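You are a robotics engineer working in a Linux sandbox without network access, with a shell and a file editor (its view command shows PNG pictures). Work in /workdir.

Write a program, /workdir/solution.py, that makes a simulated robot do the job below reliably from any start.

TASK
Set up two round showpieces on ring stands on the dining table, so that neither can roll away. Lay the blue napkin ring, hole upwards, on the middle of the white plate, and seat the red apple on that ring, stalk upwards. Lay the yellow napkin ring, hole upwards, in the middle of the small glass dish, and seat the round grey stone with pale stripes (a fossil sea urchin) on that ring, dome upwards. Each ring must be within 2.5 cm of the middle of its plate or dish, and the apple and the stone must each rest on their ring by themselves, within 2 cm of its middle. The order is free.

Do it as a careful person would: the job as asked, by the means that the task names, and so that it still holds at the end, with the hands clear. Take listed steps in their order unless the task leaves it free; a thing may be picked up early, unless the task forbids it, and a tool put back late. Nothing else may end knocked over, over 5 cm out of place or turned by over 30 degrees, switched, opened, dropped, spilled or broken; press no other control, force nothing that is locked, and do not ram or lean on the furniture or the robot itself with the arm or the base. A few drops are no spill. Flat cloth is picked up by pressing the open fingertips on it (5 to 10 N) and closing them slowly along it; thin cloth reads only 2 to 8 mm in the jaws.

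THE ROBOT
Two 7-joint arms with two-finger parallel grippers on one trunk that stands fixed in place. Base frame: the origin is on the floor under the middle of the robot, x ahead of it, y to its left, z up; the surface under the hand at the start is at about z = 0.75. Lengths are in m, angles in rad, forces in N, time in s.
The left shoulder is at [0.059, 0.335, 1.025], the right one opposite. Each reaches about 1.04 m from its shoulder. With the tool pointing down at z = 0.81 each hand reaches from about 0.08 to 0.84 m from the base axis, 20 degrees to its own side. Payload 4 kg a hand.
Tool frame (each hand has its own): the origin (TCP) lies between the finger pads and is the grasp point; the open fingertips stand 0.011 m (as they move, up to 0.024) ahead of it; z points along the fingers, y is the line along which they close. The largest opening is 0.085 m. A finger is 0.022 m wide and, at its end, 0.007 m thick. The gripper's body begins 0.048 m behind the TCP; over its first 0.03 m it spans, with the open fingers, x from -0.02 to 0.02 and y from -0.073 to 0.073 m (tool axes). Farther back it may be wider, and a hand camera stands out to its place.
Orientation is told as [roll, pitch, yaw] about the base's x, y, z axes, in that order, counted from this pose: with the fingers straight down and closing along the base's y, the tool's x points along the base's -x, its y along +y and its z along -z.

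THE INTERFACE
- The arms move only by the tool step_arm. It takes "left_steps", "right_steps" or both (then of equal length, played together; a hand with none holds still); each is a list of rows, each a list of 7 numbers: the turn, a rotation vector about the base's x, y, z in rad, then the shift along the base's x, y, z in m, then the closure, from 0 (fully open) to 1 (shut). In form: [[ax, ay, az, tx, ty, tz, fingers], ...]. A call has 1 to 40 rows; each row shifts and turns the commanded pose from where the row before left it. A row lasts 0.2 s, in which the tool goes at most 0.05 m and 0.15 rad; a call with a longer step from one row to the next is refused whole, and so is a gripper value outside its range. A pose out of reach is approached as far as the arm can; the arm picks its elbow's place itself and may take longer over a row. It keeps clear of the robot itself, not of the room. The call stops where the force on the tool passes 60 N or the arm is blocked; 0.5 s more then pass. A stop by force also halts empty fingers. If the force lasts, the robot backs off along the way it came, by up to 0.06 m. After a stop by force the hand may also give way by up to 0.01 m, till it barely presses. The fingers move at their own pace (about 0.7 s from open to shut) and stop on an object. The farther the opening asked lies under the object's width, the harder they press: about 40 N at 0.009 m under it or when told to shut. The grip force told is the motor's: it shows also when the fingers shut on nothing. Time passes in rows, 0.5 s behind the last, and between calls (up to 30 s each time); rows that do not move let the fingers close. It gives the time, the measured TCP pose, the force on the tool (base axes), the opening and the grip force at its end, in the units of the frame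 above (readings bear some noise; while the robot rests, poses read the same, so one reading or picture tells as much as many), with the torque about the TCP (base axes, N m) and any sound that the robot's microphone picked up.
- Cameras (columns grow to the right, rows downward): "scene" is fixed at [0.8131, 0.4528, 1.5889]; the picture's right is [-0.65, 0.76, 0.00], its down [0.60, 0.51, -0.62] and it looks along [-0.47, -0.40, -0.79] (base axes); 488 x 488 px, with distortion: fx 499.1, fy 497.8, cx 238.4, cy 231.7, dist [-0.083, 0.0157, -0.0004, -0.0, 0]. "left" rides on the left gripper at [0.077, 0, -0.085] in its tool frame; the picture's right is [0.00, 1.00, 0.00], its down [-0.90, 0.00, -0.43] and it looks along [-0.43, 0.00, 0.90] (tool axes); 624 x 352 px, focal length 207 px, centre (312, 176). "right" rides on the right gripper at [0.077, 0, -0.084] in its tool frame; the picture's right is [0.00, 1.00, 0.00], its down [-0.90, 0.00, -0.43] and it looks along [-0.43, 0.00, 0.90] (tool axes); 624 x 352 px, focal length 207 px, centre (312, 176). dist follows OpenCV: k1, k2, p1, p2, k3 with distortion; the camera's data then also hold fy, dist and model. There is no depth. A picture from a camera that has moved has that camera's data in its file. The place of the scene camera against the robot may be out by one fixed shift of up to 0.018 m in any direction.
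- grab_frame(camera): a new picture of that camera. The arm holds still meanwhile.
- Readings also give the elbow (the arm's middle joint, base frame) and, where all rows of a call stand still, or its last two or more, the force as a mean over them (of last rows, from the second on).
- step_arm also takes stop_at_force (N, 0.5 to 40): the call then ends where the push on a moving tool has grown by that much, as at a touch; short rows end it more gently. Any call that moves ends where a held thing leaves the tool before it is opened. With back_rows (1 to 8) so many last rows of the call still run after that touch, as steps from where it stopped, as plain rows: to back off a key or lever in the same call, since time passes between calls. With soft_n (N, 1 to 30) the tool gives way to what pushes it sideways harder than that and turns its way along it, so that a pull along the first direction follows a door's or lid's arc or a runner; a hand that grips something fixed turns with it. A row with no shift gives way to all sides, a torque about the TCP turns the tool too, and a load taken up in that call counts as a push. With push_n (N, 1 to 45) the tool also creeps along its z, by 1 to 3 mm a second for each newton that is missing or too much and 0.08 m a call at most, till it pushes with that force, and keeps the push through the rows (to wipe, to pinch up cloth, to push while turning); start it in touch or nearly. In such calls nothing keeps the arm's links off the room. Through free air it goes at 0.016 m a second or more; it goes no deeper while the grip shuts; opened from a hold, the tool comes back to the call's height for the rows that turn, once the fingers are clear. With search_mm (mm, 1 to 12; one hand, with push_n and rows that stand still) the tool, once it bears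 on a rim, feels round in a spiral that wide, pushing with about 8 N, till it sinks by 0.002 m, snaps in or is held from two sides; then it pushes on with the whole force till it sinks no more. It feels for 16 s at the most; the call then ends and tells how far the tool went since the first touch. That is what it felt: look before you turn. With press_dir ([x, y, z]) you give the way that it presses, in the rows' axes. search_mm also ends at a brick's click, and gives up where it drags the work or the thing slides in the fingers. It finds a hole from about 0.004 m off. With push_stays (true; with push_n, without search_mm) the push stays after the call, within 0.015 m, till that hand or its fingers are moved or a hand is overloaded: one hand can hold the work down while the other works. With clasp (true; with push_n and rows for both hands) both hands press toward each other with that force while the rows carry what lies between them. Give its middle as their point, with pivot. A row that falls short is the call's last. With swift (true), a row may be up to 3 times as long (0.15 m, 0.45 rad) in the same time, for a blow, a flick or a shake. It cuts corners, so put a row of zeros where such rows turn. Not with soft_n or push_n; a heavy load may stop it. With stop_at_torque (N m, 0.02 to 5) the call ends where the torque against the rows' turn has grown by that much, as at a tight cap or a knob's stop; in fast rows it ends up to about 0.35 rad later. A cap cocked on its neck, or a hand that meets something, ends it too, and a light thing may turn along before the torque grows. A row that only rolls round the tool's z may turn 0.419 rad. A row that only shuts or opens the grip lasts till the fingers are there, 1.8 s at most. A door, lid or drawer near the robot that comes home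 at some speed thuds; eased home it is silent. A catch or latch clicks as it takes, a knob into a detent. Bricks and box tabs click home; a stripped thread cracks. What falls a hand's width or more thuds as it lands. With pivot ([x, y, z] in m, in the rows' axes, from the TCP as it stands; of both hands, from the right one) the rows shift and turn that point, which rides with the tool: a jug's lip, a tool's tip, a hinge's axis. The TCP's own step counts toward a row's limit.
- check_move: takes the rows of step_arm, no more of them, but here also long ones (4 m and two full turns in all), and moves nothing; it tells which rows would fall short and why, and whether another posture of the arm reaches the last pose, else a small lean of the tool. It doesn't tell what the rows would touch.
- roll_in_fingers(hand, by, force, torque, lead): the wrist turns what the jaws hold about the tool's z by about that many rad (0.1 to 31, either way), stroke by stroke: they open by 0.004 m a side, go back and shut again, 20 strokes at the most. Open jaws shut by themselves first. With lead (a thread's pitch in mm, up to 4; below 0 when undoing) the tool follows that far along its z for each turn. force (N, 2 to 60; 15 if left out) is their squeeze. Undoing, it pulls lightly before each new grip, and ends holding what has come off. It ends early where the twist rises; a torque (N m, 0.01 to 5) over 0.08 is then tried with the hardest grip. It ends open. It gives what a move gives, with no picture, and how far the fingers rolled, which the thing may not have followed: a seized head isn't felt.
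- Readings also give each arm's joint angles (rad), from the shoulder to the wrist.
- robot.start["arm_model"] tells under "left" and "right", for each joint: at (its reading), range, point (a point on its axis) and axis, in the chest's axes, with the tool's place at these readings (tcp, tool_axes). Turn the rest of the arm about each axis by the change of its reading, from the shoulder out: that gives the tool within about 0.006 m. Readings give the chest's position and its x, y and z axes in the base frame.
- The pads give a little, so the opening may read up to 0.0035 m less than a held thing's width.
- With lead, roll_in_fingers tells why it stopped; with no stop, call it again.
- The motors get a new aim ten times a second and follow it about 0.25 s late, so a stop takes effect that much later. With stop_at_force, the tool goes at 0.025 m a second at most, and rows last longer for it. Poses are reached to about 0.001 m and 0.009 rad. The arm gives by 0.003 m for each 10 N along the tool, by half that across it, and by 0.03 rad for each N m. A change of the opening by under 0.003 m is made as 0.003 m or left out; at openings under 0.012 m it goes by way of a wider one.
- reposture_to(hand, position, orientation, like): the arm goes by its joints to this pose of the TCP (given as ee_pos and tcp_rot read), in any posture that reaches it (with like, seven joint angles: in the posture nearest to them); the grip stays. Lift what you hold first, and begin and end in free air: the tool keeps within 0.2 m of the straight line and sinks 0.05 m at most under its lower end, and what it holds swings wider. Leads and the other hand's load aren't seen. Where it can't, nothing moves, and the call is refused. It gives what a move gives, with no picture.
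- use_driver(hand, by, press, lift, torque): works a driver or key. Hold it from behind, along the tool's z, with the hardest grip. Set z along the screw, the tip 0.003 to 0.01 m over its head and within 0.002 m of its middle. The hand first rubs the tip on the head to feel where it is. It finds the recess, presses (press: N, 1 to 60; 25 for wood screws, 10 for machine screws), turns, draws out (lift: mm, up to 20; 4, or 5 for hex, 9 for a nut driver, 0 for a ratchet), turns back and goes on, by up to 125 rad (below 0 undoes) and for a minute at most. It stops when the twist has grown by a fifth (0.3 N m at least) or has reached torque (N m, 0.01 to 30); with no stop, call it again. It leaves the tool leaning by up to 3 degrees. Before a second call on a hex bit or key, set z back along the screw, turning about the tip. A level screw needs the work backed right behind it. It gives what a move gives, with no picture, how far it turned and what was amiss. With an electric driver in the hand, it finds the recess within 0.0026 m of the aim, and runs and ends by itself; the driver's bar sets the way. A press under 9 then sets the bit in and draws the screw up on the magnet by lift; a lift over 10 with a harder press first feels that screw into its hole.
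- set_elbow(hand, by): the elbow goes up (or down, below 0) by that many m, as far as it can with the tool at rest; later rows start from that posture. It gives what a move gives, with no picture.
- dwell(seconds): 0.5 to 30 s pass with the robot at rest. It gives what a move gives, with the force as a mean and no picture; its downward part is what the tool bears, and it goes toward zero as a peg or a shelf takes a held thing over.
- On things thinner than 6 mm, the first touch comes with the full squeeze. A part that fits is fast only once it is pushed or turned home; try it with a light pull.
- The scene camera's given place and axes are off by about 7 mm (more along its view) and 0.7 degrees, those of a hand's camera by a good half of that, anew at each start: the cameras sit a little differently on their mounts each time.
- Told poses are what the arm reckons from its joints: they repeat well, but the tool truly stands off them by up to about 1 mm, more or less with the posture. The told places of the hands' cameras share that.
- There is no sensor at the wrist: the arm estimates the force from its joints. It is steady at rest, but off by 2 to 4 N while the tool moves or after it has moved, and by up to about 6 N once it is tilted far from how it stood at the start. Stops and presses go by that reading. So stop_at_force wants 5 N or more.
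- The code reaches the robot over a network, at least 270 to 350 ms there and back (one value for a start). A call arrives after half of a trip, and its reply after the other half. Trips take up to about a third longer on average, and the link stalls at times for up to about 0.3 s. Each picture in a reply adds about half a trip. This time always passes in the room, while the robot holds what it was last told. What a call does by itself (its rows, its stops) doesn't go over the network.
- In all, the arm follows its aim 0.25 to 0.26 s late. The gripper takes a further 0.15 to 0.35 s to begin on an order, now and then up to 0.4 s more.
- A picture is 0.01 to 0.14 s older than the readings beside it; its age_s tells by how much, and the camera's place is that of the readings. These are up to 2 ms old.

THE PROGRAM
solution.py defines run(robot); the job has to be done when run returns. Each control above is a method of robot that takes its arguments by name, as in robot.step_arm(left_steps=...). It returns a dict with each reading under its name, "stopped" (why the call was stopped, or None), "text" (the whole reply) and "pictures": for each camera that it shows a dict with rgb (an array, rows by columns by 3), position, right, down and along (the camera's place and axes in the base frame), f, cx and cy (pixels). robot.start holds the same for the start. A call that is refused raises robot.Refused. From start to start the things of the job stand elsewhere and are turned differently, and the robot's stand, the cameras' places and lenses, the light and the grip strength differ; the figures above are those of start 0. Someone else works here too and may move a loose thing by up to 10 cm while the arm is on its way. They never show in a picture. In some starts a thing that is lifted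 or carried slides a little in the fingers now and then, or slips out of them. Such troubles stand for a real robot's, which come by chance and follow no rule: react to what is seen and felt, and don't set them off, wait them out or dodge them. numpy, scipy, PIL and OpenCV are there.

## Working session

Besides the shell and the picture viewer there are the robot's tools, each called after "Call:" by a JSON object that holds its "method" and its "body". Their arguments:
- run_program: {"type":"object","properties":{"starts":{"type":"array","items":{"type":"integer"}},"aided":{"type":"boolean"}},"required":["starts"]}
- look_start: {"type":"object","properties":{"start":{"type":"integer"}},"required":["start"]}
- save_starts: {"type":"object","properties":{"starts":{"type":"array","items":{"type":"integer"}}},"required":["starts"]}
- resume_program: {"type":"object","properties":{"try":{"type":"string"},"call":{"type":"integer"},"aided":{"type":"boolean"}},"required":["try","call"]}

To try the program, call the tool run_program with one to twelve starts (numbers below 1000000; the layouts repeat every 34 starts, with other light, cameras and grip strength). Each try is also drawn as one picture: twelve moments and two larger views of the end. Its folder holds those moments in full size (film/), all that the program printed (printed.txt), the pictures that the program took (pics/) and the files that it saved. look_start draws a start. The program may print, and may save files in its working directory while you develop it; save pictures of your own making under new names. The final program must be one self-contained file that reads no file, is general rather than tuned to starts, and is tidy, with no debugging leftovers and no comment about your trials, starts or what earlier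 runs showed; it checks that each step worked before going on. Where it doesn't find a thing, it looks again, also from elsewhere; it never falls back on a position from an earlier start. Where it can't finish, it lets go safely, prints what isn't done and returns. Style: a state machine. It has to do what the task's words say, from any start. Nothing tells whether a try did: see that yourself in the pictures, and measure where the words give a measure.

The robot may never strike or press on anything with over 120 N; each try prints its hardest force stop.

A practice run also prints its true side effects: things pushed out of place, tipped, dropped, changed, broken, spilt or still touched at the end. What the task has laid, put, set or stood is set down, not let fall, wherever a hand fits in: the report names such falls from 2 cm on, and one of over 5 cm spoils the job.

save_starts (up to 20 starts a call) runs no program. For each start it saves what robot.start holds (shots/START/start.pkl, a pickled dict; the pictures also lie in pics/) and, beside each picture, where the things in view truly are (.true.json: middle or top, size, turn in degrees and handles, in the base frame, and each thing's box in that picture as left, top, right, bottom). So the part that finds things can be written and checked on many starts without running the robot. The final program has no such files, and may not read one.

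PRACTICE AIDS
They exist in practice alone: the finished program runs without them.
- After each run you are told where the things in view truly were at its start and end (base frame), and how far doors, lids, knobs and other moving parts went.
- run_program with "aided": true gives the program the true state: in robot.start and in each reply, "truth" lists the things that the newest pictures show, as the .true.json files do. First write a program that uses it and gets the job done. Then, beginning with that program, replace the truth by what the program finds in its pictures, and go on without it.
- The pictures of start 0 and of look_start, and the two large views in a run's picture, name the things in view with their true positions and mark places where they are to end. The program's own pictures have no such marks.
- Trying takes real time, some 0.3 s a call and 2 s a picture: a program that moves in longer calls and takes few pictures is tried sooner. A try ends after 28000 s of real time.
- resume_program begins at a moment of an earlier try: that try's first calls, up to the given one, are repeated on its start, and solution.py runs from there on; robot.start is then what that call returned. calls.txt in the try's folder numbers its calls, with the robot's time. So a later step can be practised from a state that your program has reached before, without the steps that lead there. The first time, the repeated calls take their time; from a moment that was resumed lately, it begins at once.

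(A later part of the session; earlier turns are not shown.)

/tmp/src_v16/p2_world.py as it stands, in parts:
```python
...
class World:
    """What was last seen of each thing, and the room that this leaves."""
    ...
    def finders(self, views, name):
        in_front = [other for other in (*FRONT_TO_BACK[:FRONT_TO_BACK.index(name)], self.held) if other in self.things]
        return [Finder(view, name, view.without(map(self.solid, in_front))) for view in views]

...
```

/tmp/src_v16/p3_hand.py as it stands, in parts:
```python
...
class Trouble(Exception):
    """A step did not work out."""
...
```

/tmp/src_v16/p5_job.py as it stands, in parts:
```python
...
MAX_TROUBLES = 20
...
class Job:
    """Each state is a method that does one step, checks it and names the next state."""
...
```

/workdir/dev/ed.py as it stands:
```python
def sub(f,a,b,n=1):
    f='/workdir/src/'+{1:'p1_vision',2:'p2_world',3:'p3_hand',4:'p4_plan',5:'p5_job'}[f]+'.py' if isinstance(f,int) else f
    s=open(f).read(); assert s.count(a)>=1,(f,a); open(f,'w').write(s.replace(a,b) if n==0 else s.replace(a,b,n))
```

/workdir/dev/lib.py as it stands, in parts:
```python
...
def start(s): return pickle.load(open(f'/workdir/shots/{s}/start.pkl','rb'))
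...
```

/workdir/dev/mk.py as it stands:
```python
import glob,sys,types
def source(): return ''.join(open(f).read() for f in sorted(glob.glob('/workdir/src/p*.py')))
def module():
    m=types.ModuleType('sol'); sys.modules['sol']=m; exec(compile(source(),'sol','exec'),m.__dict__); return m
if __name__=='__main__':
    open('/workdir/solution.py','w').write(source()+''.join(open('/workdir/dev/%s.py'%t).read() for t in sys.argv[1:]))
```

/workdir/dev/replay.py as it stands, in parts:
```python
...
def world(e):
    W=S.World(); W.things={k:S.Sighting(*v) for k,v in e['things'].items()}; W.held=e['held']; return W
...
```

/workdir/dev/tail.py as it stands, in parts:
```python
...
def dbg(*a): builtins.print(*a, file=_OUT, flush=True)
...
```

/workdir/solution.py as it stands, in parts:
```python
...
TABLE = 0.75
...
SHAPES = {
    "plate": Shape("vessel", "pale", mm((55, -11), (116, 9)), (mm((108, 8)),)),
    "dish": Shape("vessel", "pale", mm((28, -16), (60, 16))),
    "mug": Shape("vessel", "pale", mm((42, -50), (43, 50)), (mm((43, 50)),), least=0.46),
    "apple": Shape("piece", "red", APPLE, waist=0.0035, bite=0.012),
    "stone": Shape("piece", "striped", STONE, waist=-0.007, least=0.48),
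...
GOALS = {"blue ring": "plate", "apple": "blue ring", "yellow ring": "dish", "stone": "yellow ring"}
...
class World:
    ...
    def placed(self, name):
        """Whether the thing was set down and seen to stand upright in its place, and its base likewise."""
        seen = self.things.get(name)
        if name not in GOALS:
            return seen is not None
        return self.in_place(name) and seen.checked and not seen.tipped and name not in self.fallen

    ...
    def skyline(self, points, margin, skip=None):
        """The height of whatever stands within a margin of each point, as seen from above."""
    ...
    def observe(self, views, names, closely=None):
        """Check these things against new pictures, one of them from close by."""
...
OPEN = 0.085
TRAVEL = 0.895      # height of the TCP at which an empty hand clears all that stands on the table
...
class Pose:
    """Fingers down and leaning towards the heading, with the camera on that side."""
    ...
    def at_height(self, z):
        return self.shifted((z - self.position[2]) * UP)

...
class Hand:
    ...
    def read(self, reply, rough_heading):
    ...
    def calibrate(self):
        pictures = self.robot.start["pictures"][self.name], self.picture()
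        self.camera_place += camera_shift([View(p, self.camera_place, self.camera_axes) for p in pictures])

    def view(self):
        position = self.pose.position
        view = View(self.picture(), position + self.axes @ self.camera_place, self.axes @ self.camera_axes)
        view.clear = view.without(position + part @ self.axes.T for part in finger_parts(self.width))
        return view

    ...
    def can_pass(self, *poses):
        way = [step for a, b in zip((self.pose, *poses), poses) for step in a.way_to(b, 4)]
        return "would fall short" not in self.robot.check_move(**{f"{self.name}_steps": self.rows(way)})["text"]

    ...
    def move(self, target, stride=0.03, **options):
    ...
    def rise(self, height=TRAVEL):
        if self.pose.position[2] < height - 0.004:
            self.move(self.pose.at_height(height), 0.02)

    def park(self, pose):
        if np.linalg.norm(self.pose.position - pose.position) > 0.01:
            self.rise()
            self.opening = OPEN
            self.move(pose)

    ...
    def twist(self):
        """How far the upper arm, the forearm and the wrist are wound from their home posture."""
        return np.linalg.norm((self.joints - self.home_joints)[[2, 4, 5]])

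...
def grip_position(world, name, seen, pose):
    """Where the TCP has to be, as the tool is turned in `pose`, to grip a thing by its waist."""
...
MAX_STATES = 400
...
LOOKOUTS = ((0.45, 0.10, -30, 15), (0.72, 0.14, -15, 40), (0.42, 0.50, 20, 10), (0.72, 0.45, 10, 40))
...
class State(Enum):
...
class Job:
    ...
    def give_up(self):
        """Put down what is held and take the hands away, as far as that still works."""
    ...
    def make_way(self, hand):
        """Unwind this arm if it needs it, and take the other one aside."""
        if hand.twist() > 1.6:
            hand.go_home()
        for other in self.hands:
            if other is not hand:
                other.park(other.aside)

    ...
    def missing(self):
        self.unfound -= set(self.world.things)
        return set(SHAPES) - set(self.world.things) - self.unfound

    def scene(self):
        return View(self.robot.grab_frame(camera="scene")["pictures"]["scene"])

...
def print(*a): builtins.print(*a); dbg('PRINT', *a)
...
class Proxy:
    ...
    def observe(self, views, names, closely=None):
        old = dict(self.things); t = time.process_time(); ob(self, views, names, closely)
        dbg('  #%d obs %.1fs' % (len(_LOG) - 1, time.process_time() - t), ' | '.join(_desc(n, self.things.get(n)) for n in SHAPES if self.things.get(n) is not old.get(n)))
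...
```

Call:
{"method": "run_program", "body": {"starts": [68,69,70,71,72,73,74,75,76,80], "aided": true}}

```text
start 68: the program ran to its end; ended at 145 s after 90 calls; force stops 0; side effects: none; picture: runs/020_start68/film.png
truly, at the start (base frame, m): napkin ring middle [0.45, -0.25, 0.763], turned 90.0 degrees; table plate top [0.455, 0.04, 0.755], turned 90.0 degrees; apple middle [0.64, 0.18, 0.787], turned 90.0 degrees; napkin ring middle [0.539, 0.381, 0.763], turned -102.0 degrees; table dish top [0.64, 0.18, 0.754], turned 90.0 degrees; fossil sea urchin middle [0.67, 0.03, 0.763], turned 90.0 degrees; chequered mug middle [0.556, -0.127, 0.8], turned -70.0 degrees; napkin ring middle [0.6, -0.3, 0.763], turned 90.0 degrees; glass dish middle [0.64, 0.18, 0.766], turned 90.0 degrees; dinner plate middle [0.455, 0.04, 0.761], turned 90.0 degrees
truly, at the end (base frame, m): napkin ring middle [0.454, 0.04, 0.768], turned 119.0 degrees; table plate top [0.455, 0.04, 0.755], turned 90.0 degrees; apple middle [0.452, 0.04, 0.814], turned 104.0 degrees; napkin ring middle [0.641, 0.18, 0.767], turned -127.0 degrees; table dish top [0.64, 0.18, 0.754], turned 90.0 degrees; fossil sea urchin middle [0.641, 0.183, 0.793], turned 101.0 degrees; napkin ring middle [0.6, -0.3, 0.763], turned 90.0 degrees; chequered mug middle [0.556, -0.127, 0.8], turned -70.0 degrees; glass dish middle [0.64, 0.18, 0.766], turned 90.0 degrees; dinner plate middle [0.455, 0.04, 0.761], turned 90.0 degrees
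Done: the blue ring stands on the plate.
Done: the apple stands on the blue ring.
Done: the yellow ring stands on the dish.
Done: the stone stands on the yellow ring.

start 69: the program ran to its end; ended at 167 s after 96 calls; force stops 0; side effects: none; picture: runs/020_start69/film.png
truly, at the start (base frame, m): napkin ring middle [0.45, -0.3, 0.763], turned 90.0 degrees; table plate top [0.455, -0.01, 0.755], turned 90.0 degrees; apple middle [0.64, 0.13, 0.787], turned 90.0 degrees; napkin ring middle [0.397, 0.33, 0.763], turned 90.0 degrees; table dish top [0.64, 0.13, 0.754], turned 90.0 degrees; fossil sea urchin middle [0.67, -0.02, 0.763], turned 90.0 degrees; chequered mug middle [0.556, -0.177, 0.8], turned -70.0 degrees; dinner plate middle [0.455, -0.01, 0.761], turned 90.0 degrees; glass dish middle [0.64, 0.13, 0.766], turned 90.0 degrees; napkin ring middle [0.6, -0.35, 0.763], turned 90.0 degrees
truly, at the end (base frame, m): napkin ring middle [0.455, -0.01, 0.768], turned 121.0 degrees; table plate top [0.455, -0.01, 0.755], turned 90.0 degrees; apple middle [0.454, -0.01, 0.814], turned 92.0 degrees; napkin ring middle [0.641, 0.13, 0.767], turned 72.0 degrees; table dish top [0.64, 0.13, 0.754], turned 90.0 degrees; fossil sea urchin middle [0.643, 0.131, 0.793], turned 101.0 degrees; chequered mug middle [0.556, -0.177, 0.8], turned -70.0 degrees; napkin ring middle [0.6, -0.35, 0.763], turned 90.0 degrees; glass dish middle [0.64, 0.13, 0.766], turned 90.0 degrees; dinner plate middle [0.455, -0.01, 0.761], turned 90.0 degrees
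Done: the blue ring stands on the plate.
Done: the apple stands on the blue ring.
Done: the yellow ring stands on the dish.
Done: the stone stands on the yellow ring.

start 70: the program ran to its end; ended at 152 s after 90 calls; force stops 0; side effects: none; picture: runs/020_start70/film.png
truly, at the start (base frame, m): napkin ring middle [0.45, -0.3, 0.763], turned 90.0 degrees; table plate top [0.455, -0.01, 0.755], turned 90.0 degrees; apple middle [0.64, 0.13, 0.787], turned 90.0 degrees; napkin ring middle [0.524, 0.341, 0.763], turned -81.0 degrees; table dish top [0.64, 0.13, 0.754], turned 90.0 degrees; fossil sea urchin middle [0.67, -0.02, 0.763], turned 90.0 degrees; chequered mug middle [0.556, -0.177, 0.8], turned -70.0 degrees; dinner plate middle [0.455, -0.01, 0.761], turned 90.0 degrees; napkin ring middle [0.6, -0.35, 0.763], turned 90.0 degrees; glass dish middle [0.64, 0.13, 0.766], turned 90.0 degrees
truly, at the end (base frame, m): napkin ring middle [0.455, -0.01, 0.768], turned 123.0 degrees; table plate top [0.455, -0.01, 0.755], turned 90.0 degrees; apple middle [0.456, -0.009, 0.814], turned 92.0 degrees; napkin ring middle [0.641, 0.13, 0.767], turned -101.0 degrees; table dish top [0.64, 0.13, 0.754], turned 90.0 degrees; fossil sea urchin middle [0.643, 0.13, 0.793], turned 100.0 degrees; chequered mug middle [0.556, -0.177, 0.8], turned -70.0 degrees; napkin ring middle [0.6, -0.35, 0.763], turned 90.0 degrees; glass dish middle [0.64, 0.13, 0.766], turned 90.0 degrees; dinner plate middle [0.455, -0.01, 0.761], turned 90.0 degrees
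Done: the blue ring stands on the plate.
Done: the apple stands on the blue ring.
Done: the yellow ring stands on the dish.
Done: the stone stands on the yellow ring.

start 71: the program ran to its end; ended at 154 s after 90 calls; force stops 0; side effects: none; picture: runs/020_start71/film.png
truly, at the start (base frame, m): napkin ring middle [0.45, -0.3, 0.763], turned 90.0 degrees; table plate top [0.455, -0.01, 0.755], turned 90.0 degrees; apple middle [0.64, 0.13, 0.787], turned 90.0 degrees; napkin ring middle [0.556, 0.268, 0.763], turned 37.0 degrees; table dish top [0.64, 0.13, 0.754], turned 90.0 degrees; fossil sea urchin middle [0.67, -0.02, 0.763], turned 90.0 degrees; chequered mug middle [0.556, -0.177, 0.8], turned -70.0 degrees; napkin ring middle [0.6, -0.35, 0.763], turned 90.0 degrees; dinner plate middle [0.455, -0.01, 0.761], turned 90.0 degrees; glass dish middle [0.64, 0.13, 0.766], turned 90.0 degrees
truly, at the end (base frame, m): napkin ring middle [0.456, -0.011, 0.768], turned 124.0 degrees; table plate top [0.455, -0.01, 0.755], turned 90.0 degrees; apple middle [0.456, -0.01, 0.814], turned 80.0 degrees; napkin ring middle [0.641, 0.129, 0.767], turned 25.0 degrees; table dish top [0.64, 0.13, 0.754], turned 90.0 degrees; fossil sea urchin middle [0.642, 0.13, 0.793], turned 100.0 degrees; chequered mug middle [0.556, -0.177, 0.8], turned -70.0 degrees; napkin ring middle [0.6, -0.35, 0.763], turned 90.0 degrees; glass dish middle [0.64, 0.13, 0.766], turned 90.0 degrees; dinner plate middle [0.455, -0.01, 0.761], turned 90.0 degrees
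Done: the blue ring stands on the plate.
Done: the apple stands on the blue ring.
Done: the yellow ring stands on the dish.
Done: the stone stands on the yellow ring.

start 72: the program ran to its end; ended at 156 s after 90 calls; force stops 0; side effects: none; picture: runs/020_start72/film.png
truly, at the start (base frame, m): napkin ring middle [0.45, -0.3, 0.763], turned 90.0 degrees; table plate top [0.455, -0.01, 0.755], turned 90.0 degrees; apple middle [0.64, 0.13, 0.787], turned 90.0 degrees; napkin ring middle [0.571, 0.271, 0.763], turned 18.0 degrees; table dish top [0.64, 0.13, 0.754], turned 90.0 degrees; fossil sea urchin middle [0.67, -0.02, 0.763], turned 90.0 degrees; glass dish middle [0.64, 0.13, 0.766], turned 90.0 degrees; chequered mug middle [0.556, -0.177, 0.8], turned -70.0 degrees; dinner plate middle [0.455, -0.01, 0.761], turned 90.0 degrees; napkin ring middle [0.6, -0.35, 0.763], turned 90.0 degrees
truly, at the end (base frame, m): napkin ring middle [0.456, -0.01, 0.768], turned 124.0 degrees; table plate top [0.455, -0.01, 0.755], turned 90.0 degrees; apple middle [0.457, -0.012, 0.814], turned 105.0 degrees; napkin ring middle [0.642, 0.131, 0.767], turned 4.0 degrees; table dish top [0.64, 0.13, 0.754], turned 90.0 degrees; fossil sea urchin middle [0.641, 0.131, 0.793], turned 101.0 degrees; chequered mug middle [0.556, -0.177, 0.8], turned -70.0 degrees; napkin ring middle [0.6, -0.35, 0.763], turned 90.0 degrees; glass dish middle [0.64, 0.13, 0.766], turned 90.0 degrees; dinner plate middle [0.455, -0.01, 0.761], turned 90.0 degrees
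Done: the blue ring stands on the plate.
Done: the apple stands on the blue ring.
Done: the yellow ring stands on the dish.
Done: the stone stands on the yellow ring.

start 73: the program ran to its end; ended at 157 s after 90 calls; force stops 0; side effects: none; picture: runs/020_start73/film.png
truly, at the start (base frame, m): napkin ring middle [0.5, -0.3, 0.763], turned 90.0 degrees; table plate top [0.505, -0.01, 0.755], turned 90.0 degrees; apple middle [0.69, 0.13, 0.787], turned 90.0 degrees; napkin ring middle [0.572, 0.223, 0.763], turned 178.0 degrees; table dish top [0.69, 0.13, 0.754], turned 90.0 degrees; fossil sea urchin middle [0.72, -0.02, 0.763], turned 90.0 degrees; chequered mug middle [0.606, -0.177, 0.8], turned -70.0 degrees; napkin ring middle [0.65, -0.35, 0.763], turned 90.0 degrees; glass dish middle [0.69, 0.13, 0.766], turned 90.0 degrees; dinner plate middle [0.505, -0.01, 0.761], turned 90.0 degrees
truly, at the end (base frame, m): napkin ring middle [0.505, -0.011, 0.768], turned 121.0 degrees; table plate top [0.505, -0.01, 0.755], turned 90.0 degrees; apple middle [0.503, -0.011, 0.814], turned 118.0 degrees; napkin ring middle [0.691, 0.13, 0.767], turned 173.0 degrees; table dish top [0.69, 0.13, 0.754], turned 90.0 degrees; fossil sea urchin middle [0.692, 0.131, 0.793], turned 100.0 degrees; chequered mug middle [0.606, -0.177, 0.8], turned -70.0 degrees; napkin ring middle [0.65, -0.35, 0.763], turned 90.0 degrees; glass dish middle [0.69, 0.13, 0.766], turned 90.0 degrees; dinner plate middle [0.505, -0.01, 0.761], turned 90.0 degrees
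Done: the blue ring stands on the plate.
Done: the apple stands on the blue ring.
Done: the yellow ring stands on the dish.
Done: the stone stands on the yellow ring.

start 74: the program ran to its end; ended at 149 s after 90 calls; force stops 0; side effects: none; picture: runs/020_start74/film.png
truly, at the start (base frame, m): napkin ring middle [0.45, -0.3, 0.763], turned 90.0 degrees; table plate top [0.455, -0.01, 0.755], turned 90.0 degrees; apple middle [0.64, 0.13, 0.787], turned 90.0 degrees; napkin ring middle [0.354, 0.249, 0.763], turned -94.0 degrees; table dish top [0.64, 0.13, 0.754], turned 90.0 degrees; fossil sea urchin middle [0.67, -0.02, 0.763], turned 90.0 degrees; chequered mug middle [0.556, -0.177, 0.8], turned -70.0 degrees; napkin ring middle [0.6, -0.35, 0.763], turned 90.0 degrees; dinner plate middle [0.455, -0.01, 0.761], turned 90.0 degrees; glass dish middle [0.64, 0.13, 0.766], turned 90.0 degrees
truly, at the end (base frame, m): napkin ring middle [0.455, -0.011, 0.768], turned 124.0 degrees; table plate top [0.455, -0.01, 0.755], turned 90.0 degrees; apple middle [0.455, -0.012, 0.814], turned 92.0 degrees; napkin ring middle [0.641, 0.13, 0.767], turned -96.0 degrees; table dish top [0.64, 0.13, 0.754], turned 90.0 degrees; fossil sea urchin middle [0.641, 0.131, 0.793], turned 101.0 degrees; chequered mug middle [0.556, -0.177, 0.8], turned -70.0 degrees; napkin ring middle [0.6, -0.35, 0.763], turned 90.0 degrees; glass dish middle [0.64, 0.13, 0.766], turned 90.0 degrees; dinner plate middle [0.455, -0.01, 0.761], turned 90.0 degrees
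Done: the blue ring stands on the plate.
Done: the apple stands on the blue ring.
Done: the yellow ring stands on the dish.
Done: the stone stands on the yellow ring.

start 75: the program ran to its end; ended at 152 s after 90 calls; force stops 0; side effects: none; picture: runs/020_start75/film.png
truly, at the start (base frame, m): napkin ring middle [0.45, -0.3, 0.763], turned 90.0 degrees; table plate top [0.455, -0.01, 0.755], turned 90.0 degrees; apple middle [0.64, 0.13, 0.787], turned 90.0 degrees; napkin ring middle [0.543, 0.265, 0.763], turned -76.0 degrees; table dish top [0.64, 0.13, 0.754], turned 90.0 degrees; fossil sea urchin middle [0.67, -0.02, 0.763], turned 90.0 degrees; chequered mug middle [0.556, -0.177, 0.8], turned -70.0 degrees; dinner plate middle [0.455, -0.01, 0.761], turned 90.0 degrees; glass dish middle [0.64, 0.13, 0.766], turned 90.0 degrees; napkin ring middle [0.6, -0.35, 0.763], turned 90.0 degrees
truly, at the end (base frame, m): napkin ring middle [0.457, -0.008, 0.768], turned 123.0 degrees; table plate top [0.455, -0.01, 0.755], turned 90.0 degrees; apple middle [0.455, -0.009, 0.814], turned 94.0 degrees; napkin ring middle [0.642, 0.13, 0.767], turned -87.0 degrees; table dish top [0.64, 0.13, 0.754], turned 90.0 degrees; fossil sea urchin middle [0.642, 0.131, 0.793], turned 101.0 degrees; chequered mug middle [0.556, -0.177, 0.8], turned -70.0 degrees; napkin ring middle [0.6, -0.35, 0.763], turned 90.0 degrees; glass dish middle [0.64, 0.13, 0.766], turned 90.0 degrees; dinner plate middle [0.455, -0.01, 0.761], turned 90.0 degrees
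Done: the blue ring stands on the plate.
Done: the apple stands on the blue ring.
Done: the yellow ring stands on the dish.
Done: the stone stands on the yellow ring.

start 76: the program ran to its end; ended at 154 s after 90 calls; force stops 0; side effects: none; picture: runs/020_start76/film.png
truly, at the start (base frame, m): napkin ring middle [0.45, -0.3, 0.763], turned 90.0 degrees; table plate top [0.455, -0.01, 0.755], turned 90.0 degrees; apple middle [0.64, 0.13, 0.787], turned 90.0 degrees; napkin ring middle [0.515, 0.247, 0.763], turned -146.0 degrees; table dish top [0.64, 0.13, 0.754], turned 90.0 degrees; fossil sea urchin middle [0.67, -0.02, 0.763], turned 90.0 degrees; chequered mug middle [0.556, -0.177, 0.8], turned -70.0 degrees; napkin ring middle [0.6, -0.35, 0.763], turned 90.0 degrees; dinner plate middle [0.455, -0.01, 0.761], turned 90.0 degrees; glass dish middle [0.64, 0.13, 0.766], turned 90.0 degrees
truly, at the end (base frame, m): napkin ring middle [0.458, -0.009, 0.768], turned 123.0 degrees; table plate top [0.455, -0.01, 0.755], turned 90.0 degrees; apple middle [0.458, -0.008, 0.814], turned 105.0 degrees; napkin ring middle [0.642, 0.131, 0.767], turned -154.0 degrees; table dish top [0.64, 0.13, 0.754], turned 90.0 degrees; fossil sea urchin middle [0.643, 0.132, 0.793], turned 101.0 degrees; chequered mug middle [0.556, -0.177, 0.8], turned -70.0 degrees; napkin ring middle [0.6, -0.35, 0.763], turned 90.0 degrees; glass dish middle [0.64, 0.13, 0.766], turned 90.0 degrees; dinner plate middle [0.455, -0.01, 0.761], turned 90.0 degrees
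Done: the blue ring stands on the plate.
Done: the apple stands on the blue ring.
Done: the yellow ring stands on the dish.
Done: the stone stands on the yellow ring.

start 80: the program ran to its end; ended at 172 s after 105 calls; force stops 0; side effects: none; picture: runs/020_start80/film.png
truly, at the start (base frame, m): napkin ring middle [0.6, -0.35, 0.763], turned 90.0 degrees; table plate top [0.605, -0.06, 0.755], turned 90.0 degrees; apple middle [0.79, 0.08, 0.787], turned 90.0 degrees; napkin ring middle [0.613, 0.306, 0.763], turned 83.0 degrees; table dish top [0.79, 0.08, 0.754], turned 90.0 degrees; fossil sea urchin middle [0.82, -0.07, 0.763], turned 90.0 degrees; chequered mug middle [0.706, -0.227, 0.8], turned -70.0 degrees; dinner plate middle [0.605, -0.06, 0.761], turned 90.0 degrees; napkin ring middle [0.75, -0.4, 0.763], turned 90.0 degrees
truly, at the end (base frame, m): napkin ring middle [0.606, -0.062, 0.768], turned 119.0 degrees; table plate top [0.605, -0.06, 0.755], turned 90.0 degrees; apple middle [0.603, -0.062, 0.814], turned 71.0 degrees; napkin ring middle [0.791, 0.08, 0.767], turned 80.0 degrees; table dish top [0.79, 0.08, 0.754], turned 90.0 degrees; fossil sea urchin middle [0.792, 0.081, 0.793], turned 99.0 degrees; chequered mug middle [0.706, -0.227, 0.8], turned -70.0 degrees; dinner plate middle [0.605, -0.06, 0.761], turned 90.0 degrees; napkin ring middle [0.75, -0.4, 0.763], turned 90.0 degrees; glass dish middle [0.79, 0.08, 0.766], turned 90.0 degrees
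CARRY: nothing is left between the fingers
Done: the blue ring stands on the plate.
Done: the apple stands on the blue ring.
Done: the yellow ring stands on the dish.
Done: the stone stands on the yellow ring.
```

```bash
cd /workdir; cat > dev/hookblind.py <<'E'

def setup(j):
    xs = [round(t['centre'][0], 3) for t in j.robot.start['truth'] if t['name'] == 'napkin ring']
    mode = {0.539: ('stone', 999), 0.397: ('yellow ring', 7), 0.524: ('white ring', 999), 0.556: None}
    mode = next(m for x, m in mode.items() if x in xs); dbg('PRINT mode', mode)
    if mode:
        left = [mode[1]]; se = World.search
        def search(self, finders, lost_at):
            if finders[0].name == mode[0] and left[0] > 0: left[0] -= 1; return None
            return se(self, finders, lost_at)
        World.search = search
    else:
        global MAX_TROUBLES; MAX_TROUBLES = 4; td = Job.touch_down
        def touch_down(self, place):
            if self.errand.name == 'apple' and (self.errand.base or self.troubles == 2): raise Trouble('forced')
            td(self, place)
        Job.touch_down = touch_down
E
python3 dev/mk.py tail hookblind
```

```text
(no output)
```

Call:
{"method": "run_program", "body": {"starts": [68,69,70,71], "aided": true}}

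```text
start 68: the program ran to its end; ended at 184 s after 116 calls; force stops 0; side effects: none; picture: runs/021_start68/film.png
truly, at the start (base frame, m): napkin ring middle [0.45, -0.25, 0.763], turned 90.0 degrees; table plate top [0.455, 0.04, 0.755], turned 90.0 degrees; apple middle [0.64, 0.18, 0.787], turned 90.0 degrees; napkin ring middle [0.539, 0.381, 0.763], turned -102.0 degrees; table dish top [0.64, 0.18, 0.754], turned 90.0 degrees; fossil sea urchin middle [0.67, 0.03, 0.763], turned 90.0 degrees; chequered mug middle [0.556, -0.127, 0.8], turned -70.0 degrees; napkin ring middle [0.6, -0.3, 0.763], turned 90.0 degrees; glass dish middle [0.64, 0.18, 0.766], turned 90.0 degrees; dinner plate middle [0.455, 0.04, 0.761], turned 90.0 degrees
truly, at the end (base frame, m): napkin ring middle [0.454, 0.041, 0.768], turned 120.0 degrees; table plate top [0.455, 0.04, 0.755], turned 90.0 degrees; apple middle [0.453, 0.042, 0.814], turned 80.0 degrees; napkin ring middle [0.642, 0.181, 0.767], turned -128.0 degrees; table dish top [0.64, 0.181, 0.754], turned 90.0 degrees; fossil sea urchin middle [0.67, 0.03, 0.763], turned 90.0 degrees; napkin ring middle [0.6, -0.3, 0.763], turned 90.0 degrees; chequered mug middle [0.556, -0.127, 0.8], turned -70.0 degrees; glass dish middle [0.64, 0.181, 0.766], turned 90.0 degrees; dinner plate middle [0.455, 0.04, 0.761], turned 90.0 degrees
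Done: the blue ring stands on the plate.
Done: the apple stands on the blue ring.
Done: the yellow ring stands on the dish.
Not done: the stone does not stand as it should on the yellow ring. The stone was not found.

start 69: the program ran to its end; ended at 240 s after 136 calls; force stops 0; side effects: none; picture: runs/021_start69/film.png
truly, at the start (base frame, m): napkin ring middle [0.45, -0.3, 0.763], turned 90.0 degrees; table plate top [0.455, -0.01, 0.755], turned 90.0 degrees; apple middle [0.64, 0.13, 0.787], turned 90.0 degrees; napkin ring middle [0.397, 0.33, 0.763], turned 90.0 degrees; table dish top [0.64, 0.13, 0.754], turned 90.0 degrees; fossil sea urchin middle [0.67, -0.02, 0.763], turned 90.0 degrees; chequered mug middle [0.556, -0.177, 0.8], turned -70.0 degrees; dinner plate middle [0.455, -0.01, 0.761], turned 90.0 degrees; glass dish middle [0.64, 0.13, 0.766], turned 90.0 degrees; napkin ring middle [0.6, -0.35, 0.763], turned 90.0 degrees
truly, at the end (base frame, m): napkin ring middle [0.454, -0.01, 0.768], turned 107.0 degrees; table plate top [0.455, -0.01, 0.755], turned 90.0 degrees; apple middle [0.451, -0.011, 0.814], turned 68.0 degrees; napkin ring middle [0.642, 0.13, 0.767], turned 64.0 degrees; table dish top [0.64, 0.13, 0.754], turned 90.0 degrees; fossil sea urchin middle [0.642, 0.13, 0.793], turned 101.0 degrees; chequered mug middle [0.556, -0.177, 0.8], turned -70.0 degrees; napkin ring middle [0.6, -0.35, 0.763], turned 90.0 degrees; glass dish middle [0.64, 0.13, 0.766], turned 90.0 degrees; dinner plate middle [0.455, -0.01, 0.761], turned 90.0 degrees
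Done: the blue ring stands on the plate.
Done: the apple stands on the blue ring.
Done: the yellow ring stands on the dish.
Done: the stone stands on the yellow ring.

start 70: the program ran to its end; ended at 237 s after 132 calls; force stops 0; side effects: none; picture: runs/021_start70/film.png
truly, at the start (base frame, m): napkin ring middle [0.45, -0.3, 0.763], turned 90.0 degrees; table plate top [0.455, -0.01, 0.755], turned 90.0 degrees; apple middle [0.64, 0.13, 0.787], turned 90.0 degrees; napkin ring middle [0.524, 0.341, 0.763], turned -81.0 degrees; table dish top [0.64, 0.13, 0.754], turned 90.0 degrees; fossil sea urchin middle [0.67, -0.02, 0.763], turned 90.0 degrees; chequered mug middle [0.556, -0.177, 0.8], turned -70.0 degrees; dinner plate middle [0.455, -0.01, 0.761], turned 90.0 degrees; napkin ring middle [0.6, -0.35, 0.763], turned 90.0 degrees; glass dish middle [0.64, 0.13, 0.766], turned 90.0 degrees
truly, at the end (base frame, m): napkin ring middle [0.457, -0.01, 0.768], turned 115.0 degrees; table plate top [0.455, -0.01, 0.755], turned 90.0 degrees; apple middle [0.457, -0.008, 0.814], turned 129.0 degrees; napkin ring middle [0.643, 0.131, 0.767], turned -101.0 degrees; table dish top [0.64, 0.13, 0.754], turned 90.0 degrees; fossil sea urchin middle [0.645, 0.131, 0.793], turned 100.0 degrees; chequered mug middle [0.556, -0.177, 0.8], turned -70.0 degrees; napkin ring middle [0.6, -0.35, 0.763], turned 90.0 degrees; glass dish middle [0.64, 0.13, 0.766], turned 90.0 degrees; dinner plate middle [0.455, -0.01, 0.761], turned 90.0 degrees
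Done: the blue ring stands on the plate.
Done: the apple stands on the blue ring.
Done: the yellow ring stands on the dish.
Done: the stone stands on the yellow ring.

start 71: the program ran to its end; ended at 163 s after 93 calls; force stops 0; side effects: none; picture: runs/021_start71/film.png
truly, at the start (base frame, m): napkin ring middle [0.45, -0.3, 0.763], turned 90.0 degrees; table plate top [0.455, -0.01, 0.755], turned 90.0 degrees; apple middle [0.64, 0.13, 0.787], turned 90.0 degrees; napkin ring middle [0.556, 0.268, 0.763], turned 37.0 degrees; table dish top [0.64, 0.13, 0.754], turned 90.0 degrees; fossil sea urchin middle [0.67, -0.02, 0.763], turned 90.0 degrees; chequered mug middle [0.556, -0.177, 0.8], turned -70.0 degrees; napkin ring middle [0.6, -0.35, 0.763], turned 90.0 degrees; dinner plate middle [0.455, -0.01, 0.761], turned 90.0 degrees; glass dish middle [0.64, 0.13, 0.766], turned 90.0 degrees
truly, at the end (base frame, m): napkin ring middle [0.455, -0.011, 0.768], turned 124.0 degrees; table plate top [0.455, -0.01, 0.755], turned 90.0 degrees; apple middle [0.455, -0.013, 0.814], turned 32.0 degrees; napkin ring middle [0.556, 0.268, 0.763], turned 37.0 degrees; table dish top [0.64, 0.13, 0.754], turned 90.0 degrees; fossil sea urchin middle [0.67, -0.02, 0.763], turned 90.0 degrees; chequered mug middle [0.556, -0.177, 0.8], turned -70.0 degrees; napkin ring middle [0.6, -0.35, 0.763], turned 90.0 degrees; glass dish middle [0.64, 0.13, 0.766], turned 90.0 degrees; dinner plate middle [0.455, -0.01, 0.761], turned 90.0 degrees
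SET_DOWN: forced
SET_DOWN: forced
SET_DOWN: forced
SET_DOWN: forced
Done: the blue ring stands on the plate.
Not done: the apple does not stand as it should on the blue ring.
Not done: the yellow ring does not stand as it should on the dish.
Not done: the stone does not stand as it should on the yellow ring.
```

```bash
cd /workdir; python3 - <<'E'
import sys; sys.path.insert(0,'dev')
from ed import sub
sub(2,'''        """How far the points have to rise to clear everything by a margin."""
        return (self.skyline(points, margin) + margin - points[..., 2]).max()
''','''        """How far the points have to rise to clear everything by a margin; a missing thing may be anywhere."""
        unseen = max(2 * shape.half_height * (name not in self.things) for name, shape in SHAPES.items())
        return (np.maximum(self.skyline(points, margin), TABLE + unseen) + margin - points[..., 2]).max()
''')
sub(5,'''        if len(self.world.things) < len(SHAPES):    # a missing thing may stand anywhere on the way
            height = max(height, TRAVEL + 0.01)
''','')
sub(5,'''        for hand in self.hands:
            hand.go_home()
            hand.calibrate()
''','''        self.go_home()
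        for hand in self.hands:
            hand.calibrate()
''')
sub(5,'''        for x, y, heading, lean in LOOKOUTS:
            for hand in self.hands:
                pose = Pose(np.array([x, y * hand.side, 0.97]), np.radians(heading) * hand.side, np.radians(lean))
                if self.missing() and hand.can_pass(pose):
                    self.make_way(hand)
                    hand.rise(pose.position[2])
                    hand.move(pose)
                    world.observe([hand.view(), self.scene()], SHAPES)
''','''        for hand in self.hands:
            for x, y, heading, lean in LOOKOUTS:
                pose = Pose(np.array([x, y * hand.side, 0.97]), np.radians(heading) * hand.side, np.radians(lean))
                if self.missing() and self.visit(hand, pose):
                    world.observe([hand.view(), self.scene()], SHAPES)
''')
sub(5,'''        """Unwind this arm if it needs it, and take the other one aside."""
        if hand.twist() > 1.6:
            hand.go_home()
        for other in self.hands:
            if other is not hand:
                other.park(other.aside)
''','''        """Take the other arm aside, and unwind this one if it needs it."""
        for other in self.hands:
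            if other is not hand:
                other.park(other.aside)
        if hand.twist() > 1.6:
            hand.go_home()

    def go_home(self):
        """Park both hands over the table, first the one that is further towards the other's side."""
        for hand in sorted(self.hands, key=lambda hand: hand.side * hand.pose.position[1]):
            hand.go_home()

    def visit(self, hand, pose):
        """Take an empty hand to a pose to look from, if it can get there."""
        self.make_way(hand)
        hand.opening = OPEN
        hand.rise()
        reachable = hand.can_pass(pose)
        if reachable:
            hand.move(pose)
        return reachable
''')
sub(5,'''        for hand in self.hands:
            hand.go_home()
        views = ''','''        self.go_home()
        views = ''')
sub(5,'''        self.make_way(hand)
        hand.opening = OPEN
        hand.rise()
        bearing = hand.bearing(centre)
''','''        bearing = hand.bearing(centre)
''')
sub(5,'''            pose = Pose(position, bearing, np.radians(lean)).at_height(TRAVEL)
            if hand.can_pass(pose):
                hand.move(pose)
                yield hand.view()
''','''            if self.visit(hand, Pose(position, bearing, np.radians(lean)).at_height(TRAVEL)):
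                yield hand.view()
''')
sub(5,'''    # ------------------------------------------------------------ planning

    def plan''','''    # ------------------------------------------------------------ planning and making room

    def plan''')
E
python3 dev/mk.py; awk 'length>120{print FILENAME": "FNR}' solution.py; python3 - <<'E'
import ast,re,collections
src=open('/workdir/solution.py').read(); t=ast.parse(src)
words=collections.Counter(re.findall(r'[A-Za-z_]\w*',src))
defs=[n.name for n in ast.walk(t) if isinstance(n,(ast.FunctionDef,ast.ClassDef))]+[x.id for n in t.body if isinstance(n,ast.Assign) for x in n.targets if isinstance(x,ast.Name)]
print([d for d in defs if words[d]<2])
attrs={n.attr for n in ast.walk(t) if isinstance(n,ast.Attribute) and isinstance(n.ctx,ast.Store)}-{n.attr for n in ast.walk(t) if isinstance(n,ast.Attribute) and isinstance(n.ctx,ast.Load)}
print(attrs)
for f in ast.walk(t):
    if isinstance(f,ast.FunctionDef):
        st={n.id for n in ast.walk(f) if isinstance(n,ast.Name) and isinstance(n.ctx,ast.Store)}|{a.arg for a in f.args.args}; ld={n.id for n in ast.walk(f) if isinstance(n,ast.Name) and isinstance(n.ctx,ast.Load)}
        if st-ld-{'_','self'}: print(f.name,st-ld)
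E
sed -n '/^class Job/,/planning and making/p' solution.py | sed -n '1,125p'
```

```text
['survey', 'choose', 'approach', 'grasp', 'carry', 'set_down', 'release', 'recover', 'review']
set()
grip_position {'world'}
class Job:
    """Each state is a method that does one step, checks it and names the next state."""

    def __init__(self, robot):
        self.robot = robot
        self.hands = [Hand(robot, "left"), Hand(robot, "right")]
        self.world = World()
        self.errand = None
        self.subject = None     # the thing that is being dealt with
        self.goes = Counter()
        self.failed = []        # errands that did not work out
        self.troubles = 0
        self.unfound = set()    # things that a whole search did not turn up
        self.reviewed = False   # nothing has been touched since the last look at the whole table

    def run(self):
        state = State.SURVEY
        for _ in range(MAX_STATES):
            try:
                state = getattr(self, state.name.lower())()
            except (Trouble, self.robot.Refused) as trouble:
                print(f"{state.name}: {trouble}")
                self.troubles += 1
                state = State.RECOVER if self.troubles < MAX_TROUBLES else State.GIVE_UP
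            if state in (State.DONE, State.GIVE_UP):
                break
        if state is not State.DONE:
            self.give_up()
        self.report()

    # ------------------------------------------------------------ states

    def survey(self):
        """Bring both cameras over the table, calibrate them and find the things."""
        self.go_home()
        for hand in self.hands:
            hand.calibrate()
        self.world.map_spots(self.look_at_table())
        return State.CHOOSE

    def search(self):
        """Look for missing things, from more and more places."""
        world = self.world
        self.look_at_table()
        for name in self.missing() & set(world.lost_at):
            for view in self.views_round(world.lost_at[name]):
                world.observe([view], [name])
                if name in world.things:
                    break
        for hand in self.hands:
            for x, y, heading, lean in LOOKOUTS:
                pose = Pose(np.array([x, y * hand.side, 0.97]), np.radians(heading) * hand.side, np.radians(lean))
                if self.missing() and self.visit(hand, pose):
                    world.observe([hand.view(), self.scene()], SHAPES)
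        self.unfound |= self.missing()
        return State.CHOOSE

    def choose(self):
        """Plan the first step that is still to do."""
        self.errand = None
        if self.missing():
            return State.SEARCH
        world = self.world
        for name, base in GOALS.items():
            if world.placed(name) or not world.placed(base):
                continue
            blocker = None if name in world.things and world.things[name].tipped else world.blocker(name)
            name = self.subject = blocker or name
            seen = world.things.get(name)
            self.goes[name] += 1
            if seen is None or self.goes[name] > MAX_GOES:
                continue
            if not seen.checked and (seen.tipped or world.in_place(name)):
                return State.INSPECT
            direct = None if blocker or seen.tipped else self.plan(self.hands, [name], base)
            self.errand = direct or self.plan(self.hands, [name, *world.props(name)], None)
            if self.errand:
                return State.APPROACH
        return State.DONE if self.reviewed else State.REVIEW

    def inspect(self):
        """Look from several sides at a thing that has fallen or does not seem to stand upright."""
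        views = list(self.views_round(self.world.things[self.subject].centre))
        self.world.inspect(views, self.subject)
        return State.CHOOSE

    def approach(self):
        """Go down round the thing in stages, as long as each look finds it where it was."""
        errand, hand = self.errand, self.errand.hand
        hand.rise()
        hand.opening = wide(errand.name)
        hand.move(errand.pick.at_height(TRAVEL))
        if not self.still_there(NEEDED, 0.012):
            return State.CHOOSE
        tips = errand.pick.carried(finger_parts(hand.width)[0])[:, 2].min()
        top = self.world.solid(errand.name)[:, 2].max()
        hand.move(errand.pick.shifted((top + 0.015 - tips) * UP), 0.02)
        if not self.still_there([errand.name], 0.004):
            return State.CHOOSE
        hand.move(errand.pick, 0.005, stop_at_force=10)
        if errand.base and not self.still_there([errand.name], 0.004):
            hand.rise()
            return State.CHOOSE
        return State.GRASP

    def grasp(self):
        """Close the fingers and make sure that the thing sits well between them."""
        errand, hand, world = self.errand, self.errand.hand, self.world
        self.reviewed = False
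        shape, seen = SHAPES[errand.name], world.things[errand.name]
        width = 2 * shape.radius
        thinnest = 2 * shape.half_height if seen.tipped else width  # the pads may turn a tipped thing flat to them
        hand.set_fingers(thinnest - 0.014)
        if hand.squeeze < 8 or not thinnest - 0.008 < hand.width < width + 0.008:
            raise Trouble(f"the fingers missed the {errand.name}")
        errand.source = seen.centre
        errand.offset = hand.axes.T @ (seen.centre - hand.pose.position)
        errand.axis = hand.axes.T @ seen.axis
        if hand.width < width - 0.008:
            errand.axis = unit(errand.axis * [0, 1, 0])
        if self.look_in_hand(hand.view()) > 0.007:
            raise Trouble(f"the {errand.name} is gripped off its middle")
        world.held, hand.gripping = errand.name, True
        return State.CARRY
```

```bash
cd /workdir; python3 - <<'E'
import sys; sys.path.insert(0,'dev')
from ed import sub
sub(4,'def grip_position(world, name, seen, pose):','def grip_position(name, seen, pose):')
sub(4,'grip_position(world, name, seen, self.all)','grip_position(name, seen, self.all)')
sub(5,'grip_position(world, errand.name','grip_position(errand.name')
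sub(5,'''        state = State.SURVEY
        for _ in range(MAX_STATES):
            try:
                state = getattr(self, state.name.lower())()
            except (Trouble, self.robot.Refused) as trouble:
                print(f"{state.name}: {trouble}")
                self.troubles += 1
                state = State.RECOVER if self.troubles < MAX_TROUBLES else State.GIVE_UP
            if state in (State.DONE, State.GIVE_UP):
                break
        if state is not State.DONE:
            self.give_up()
        self.report()
''','''        methods = {
            State.SURVEY: self.survey,
            State.SEARCH: self.search,
            State.CHOOSE: self.choose,
            State.INSPECT: self.inspect,
            State.APPROACH: self.approach,
            State.GRASP: self.grasp,
            State.CARRY: self.carry,
            State.SET_DOWN: self.set_down,
            State.RELEASE: self.release,
            State.RECOVER: self.recover,
            State.REVIEW: self.review,
            State.GIVE_UP: self.give_up,
        }
        state, steps = State.SURVEY, 0
        while state is not State.DONE:
            steps += 1
            if steps > MAX_STEPS or self.troubles >= MAX_TROUBLES:
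                state = State.GIVE_UP
            try:
                state = methods[state]()
            except (Trouble, self.robot.Refused) as trouble:
                print(f"{state.name}: {trouble}")
                self.troubles += 1
                state = State.RECOVER
        self.report()

    def report(self):
        for name, base in GOALS.items():
            if self.world.placed(name):
                print(f"Done: the {name} stands on the {base}.")
            else:
                lost = [thing for thing in (name, base) if thing not in self.world.things]
                reason = f" The {lost[0]} was not found." if lost else ""
                print(f"Not done: the {name} does not stand as it should on the {base}.{reason}")
''')
sub(5,'MAX_STATES = 400','MAX_STEPS = 400')
sub(5,'''                print(f"GIVE_UP: {trouble}")

    def report(self):
        for name, base in GOALS.items():
            if self.world.placed(name):
                print(f"Done: the {name} stands on the {base}.")
            else:
                lost = [thing for thing in (name, base) if thing not in self.world.things]
                reason = f" The {lost[0]} was not found." if lost else ""
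                print(f"Not done: the {name} does not stand as it should on the {base}.{reason}")
''','''                print(f"GIVE_UP: {trouble}")
        return State.DONE
''')
E
python3 dev/mk.py tail hookdrop; python3 -c "import ast;ast.parse(open('solution.py').read())"; cp -r src /tmp/src_v17
```

```text
(no output)
```

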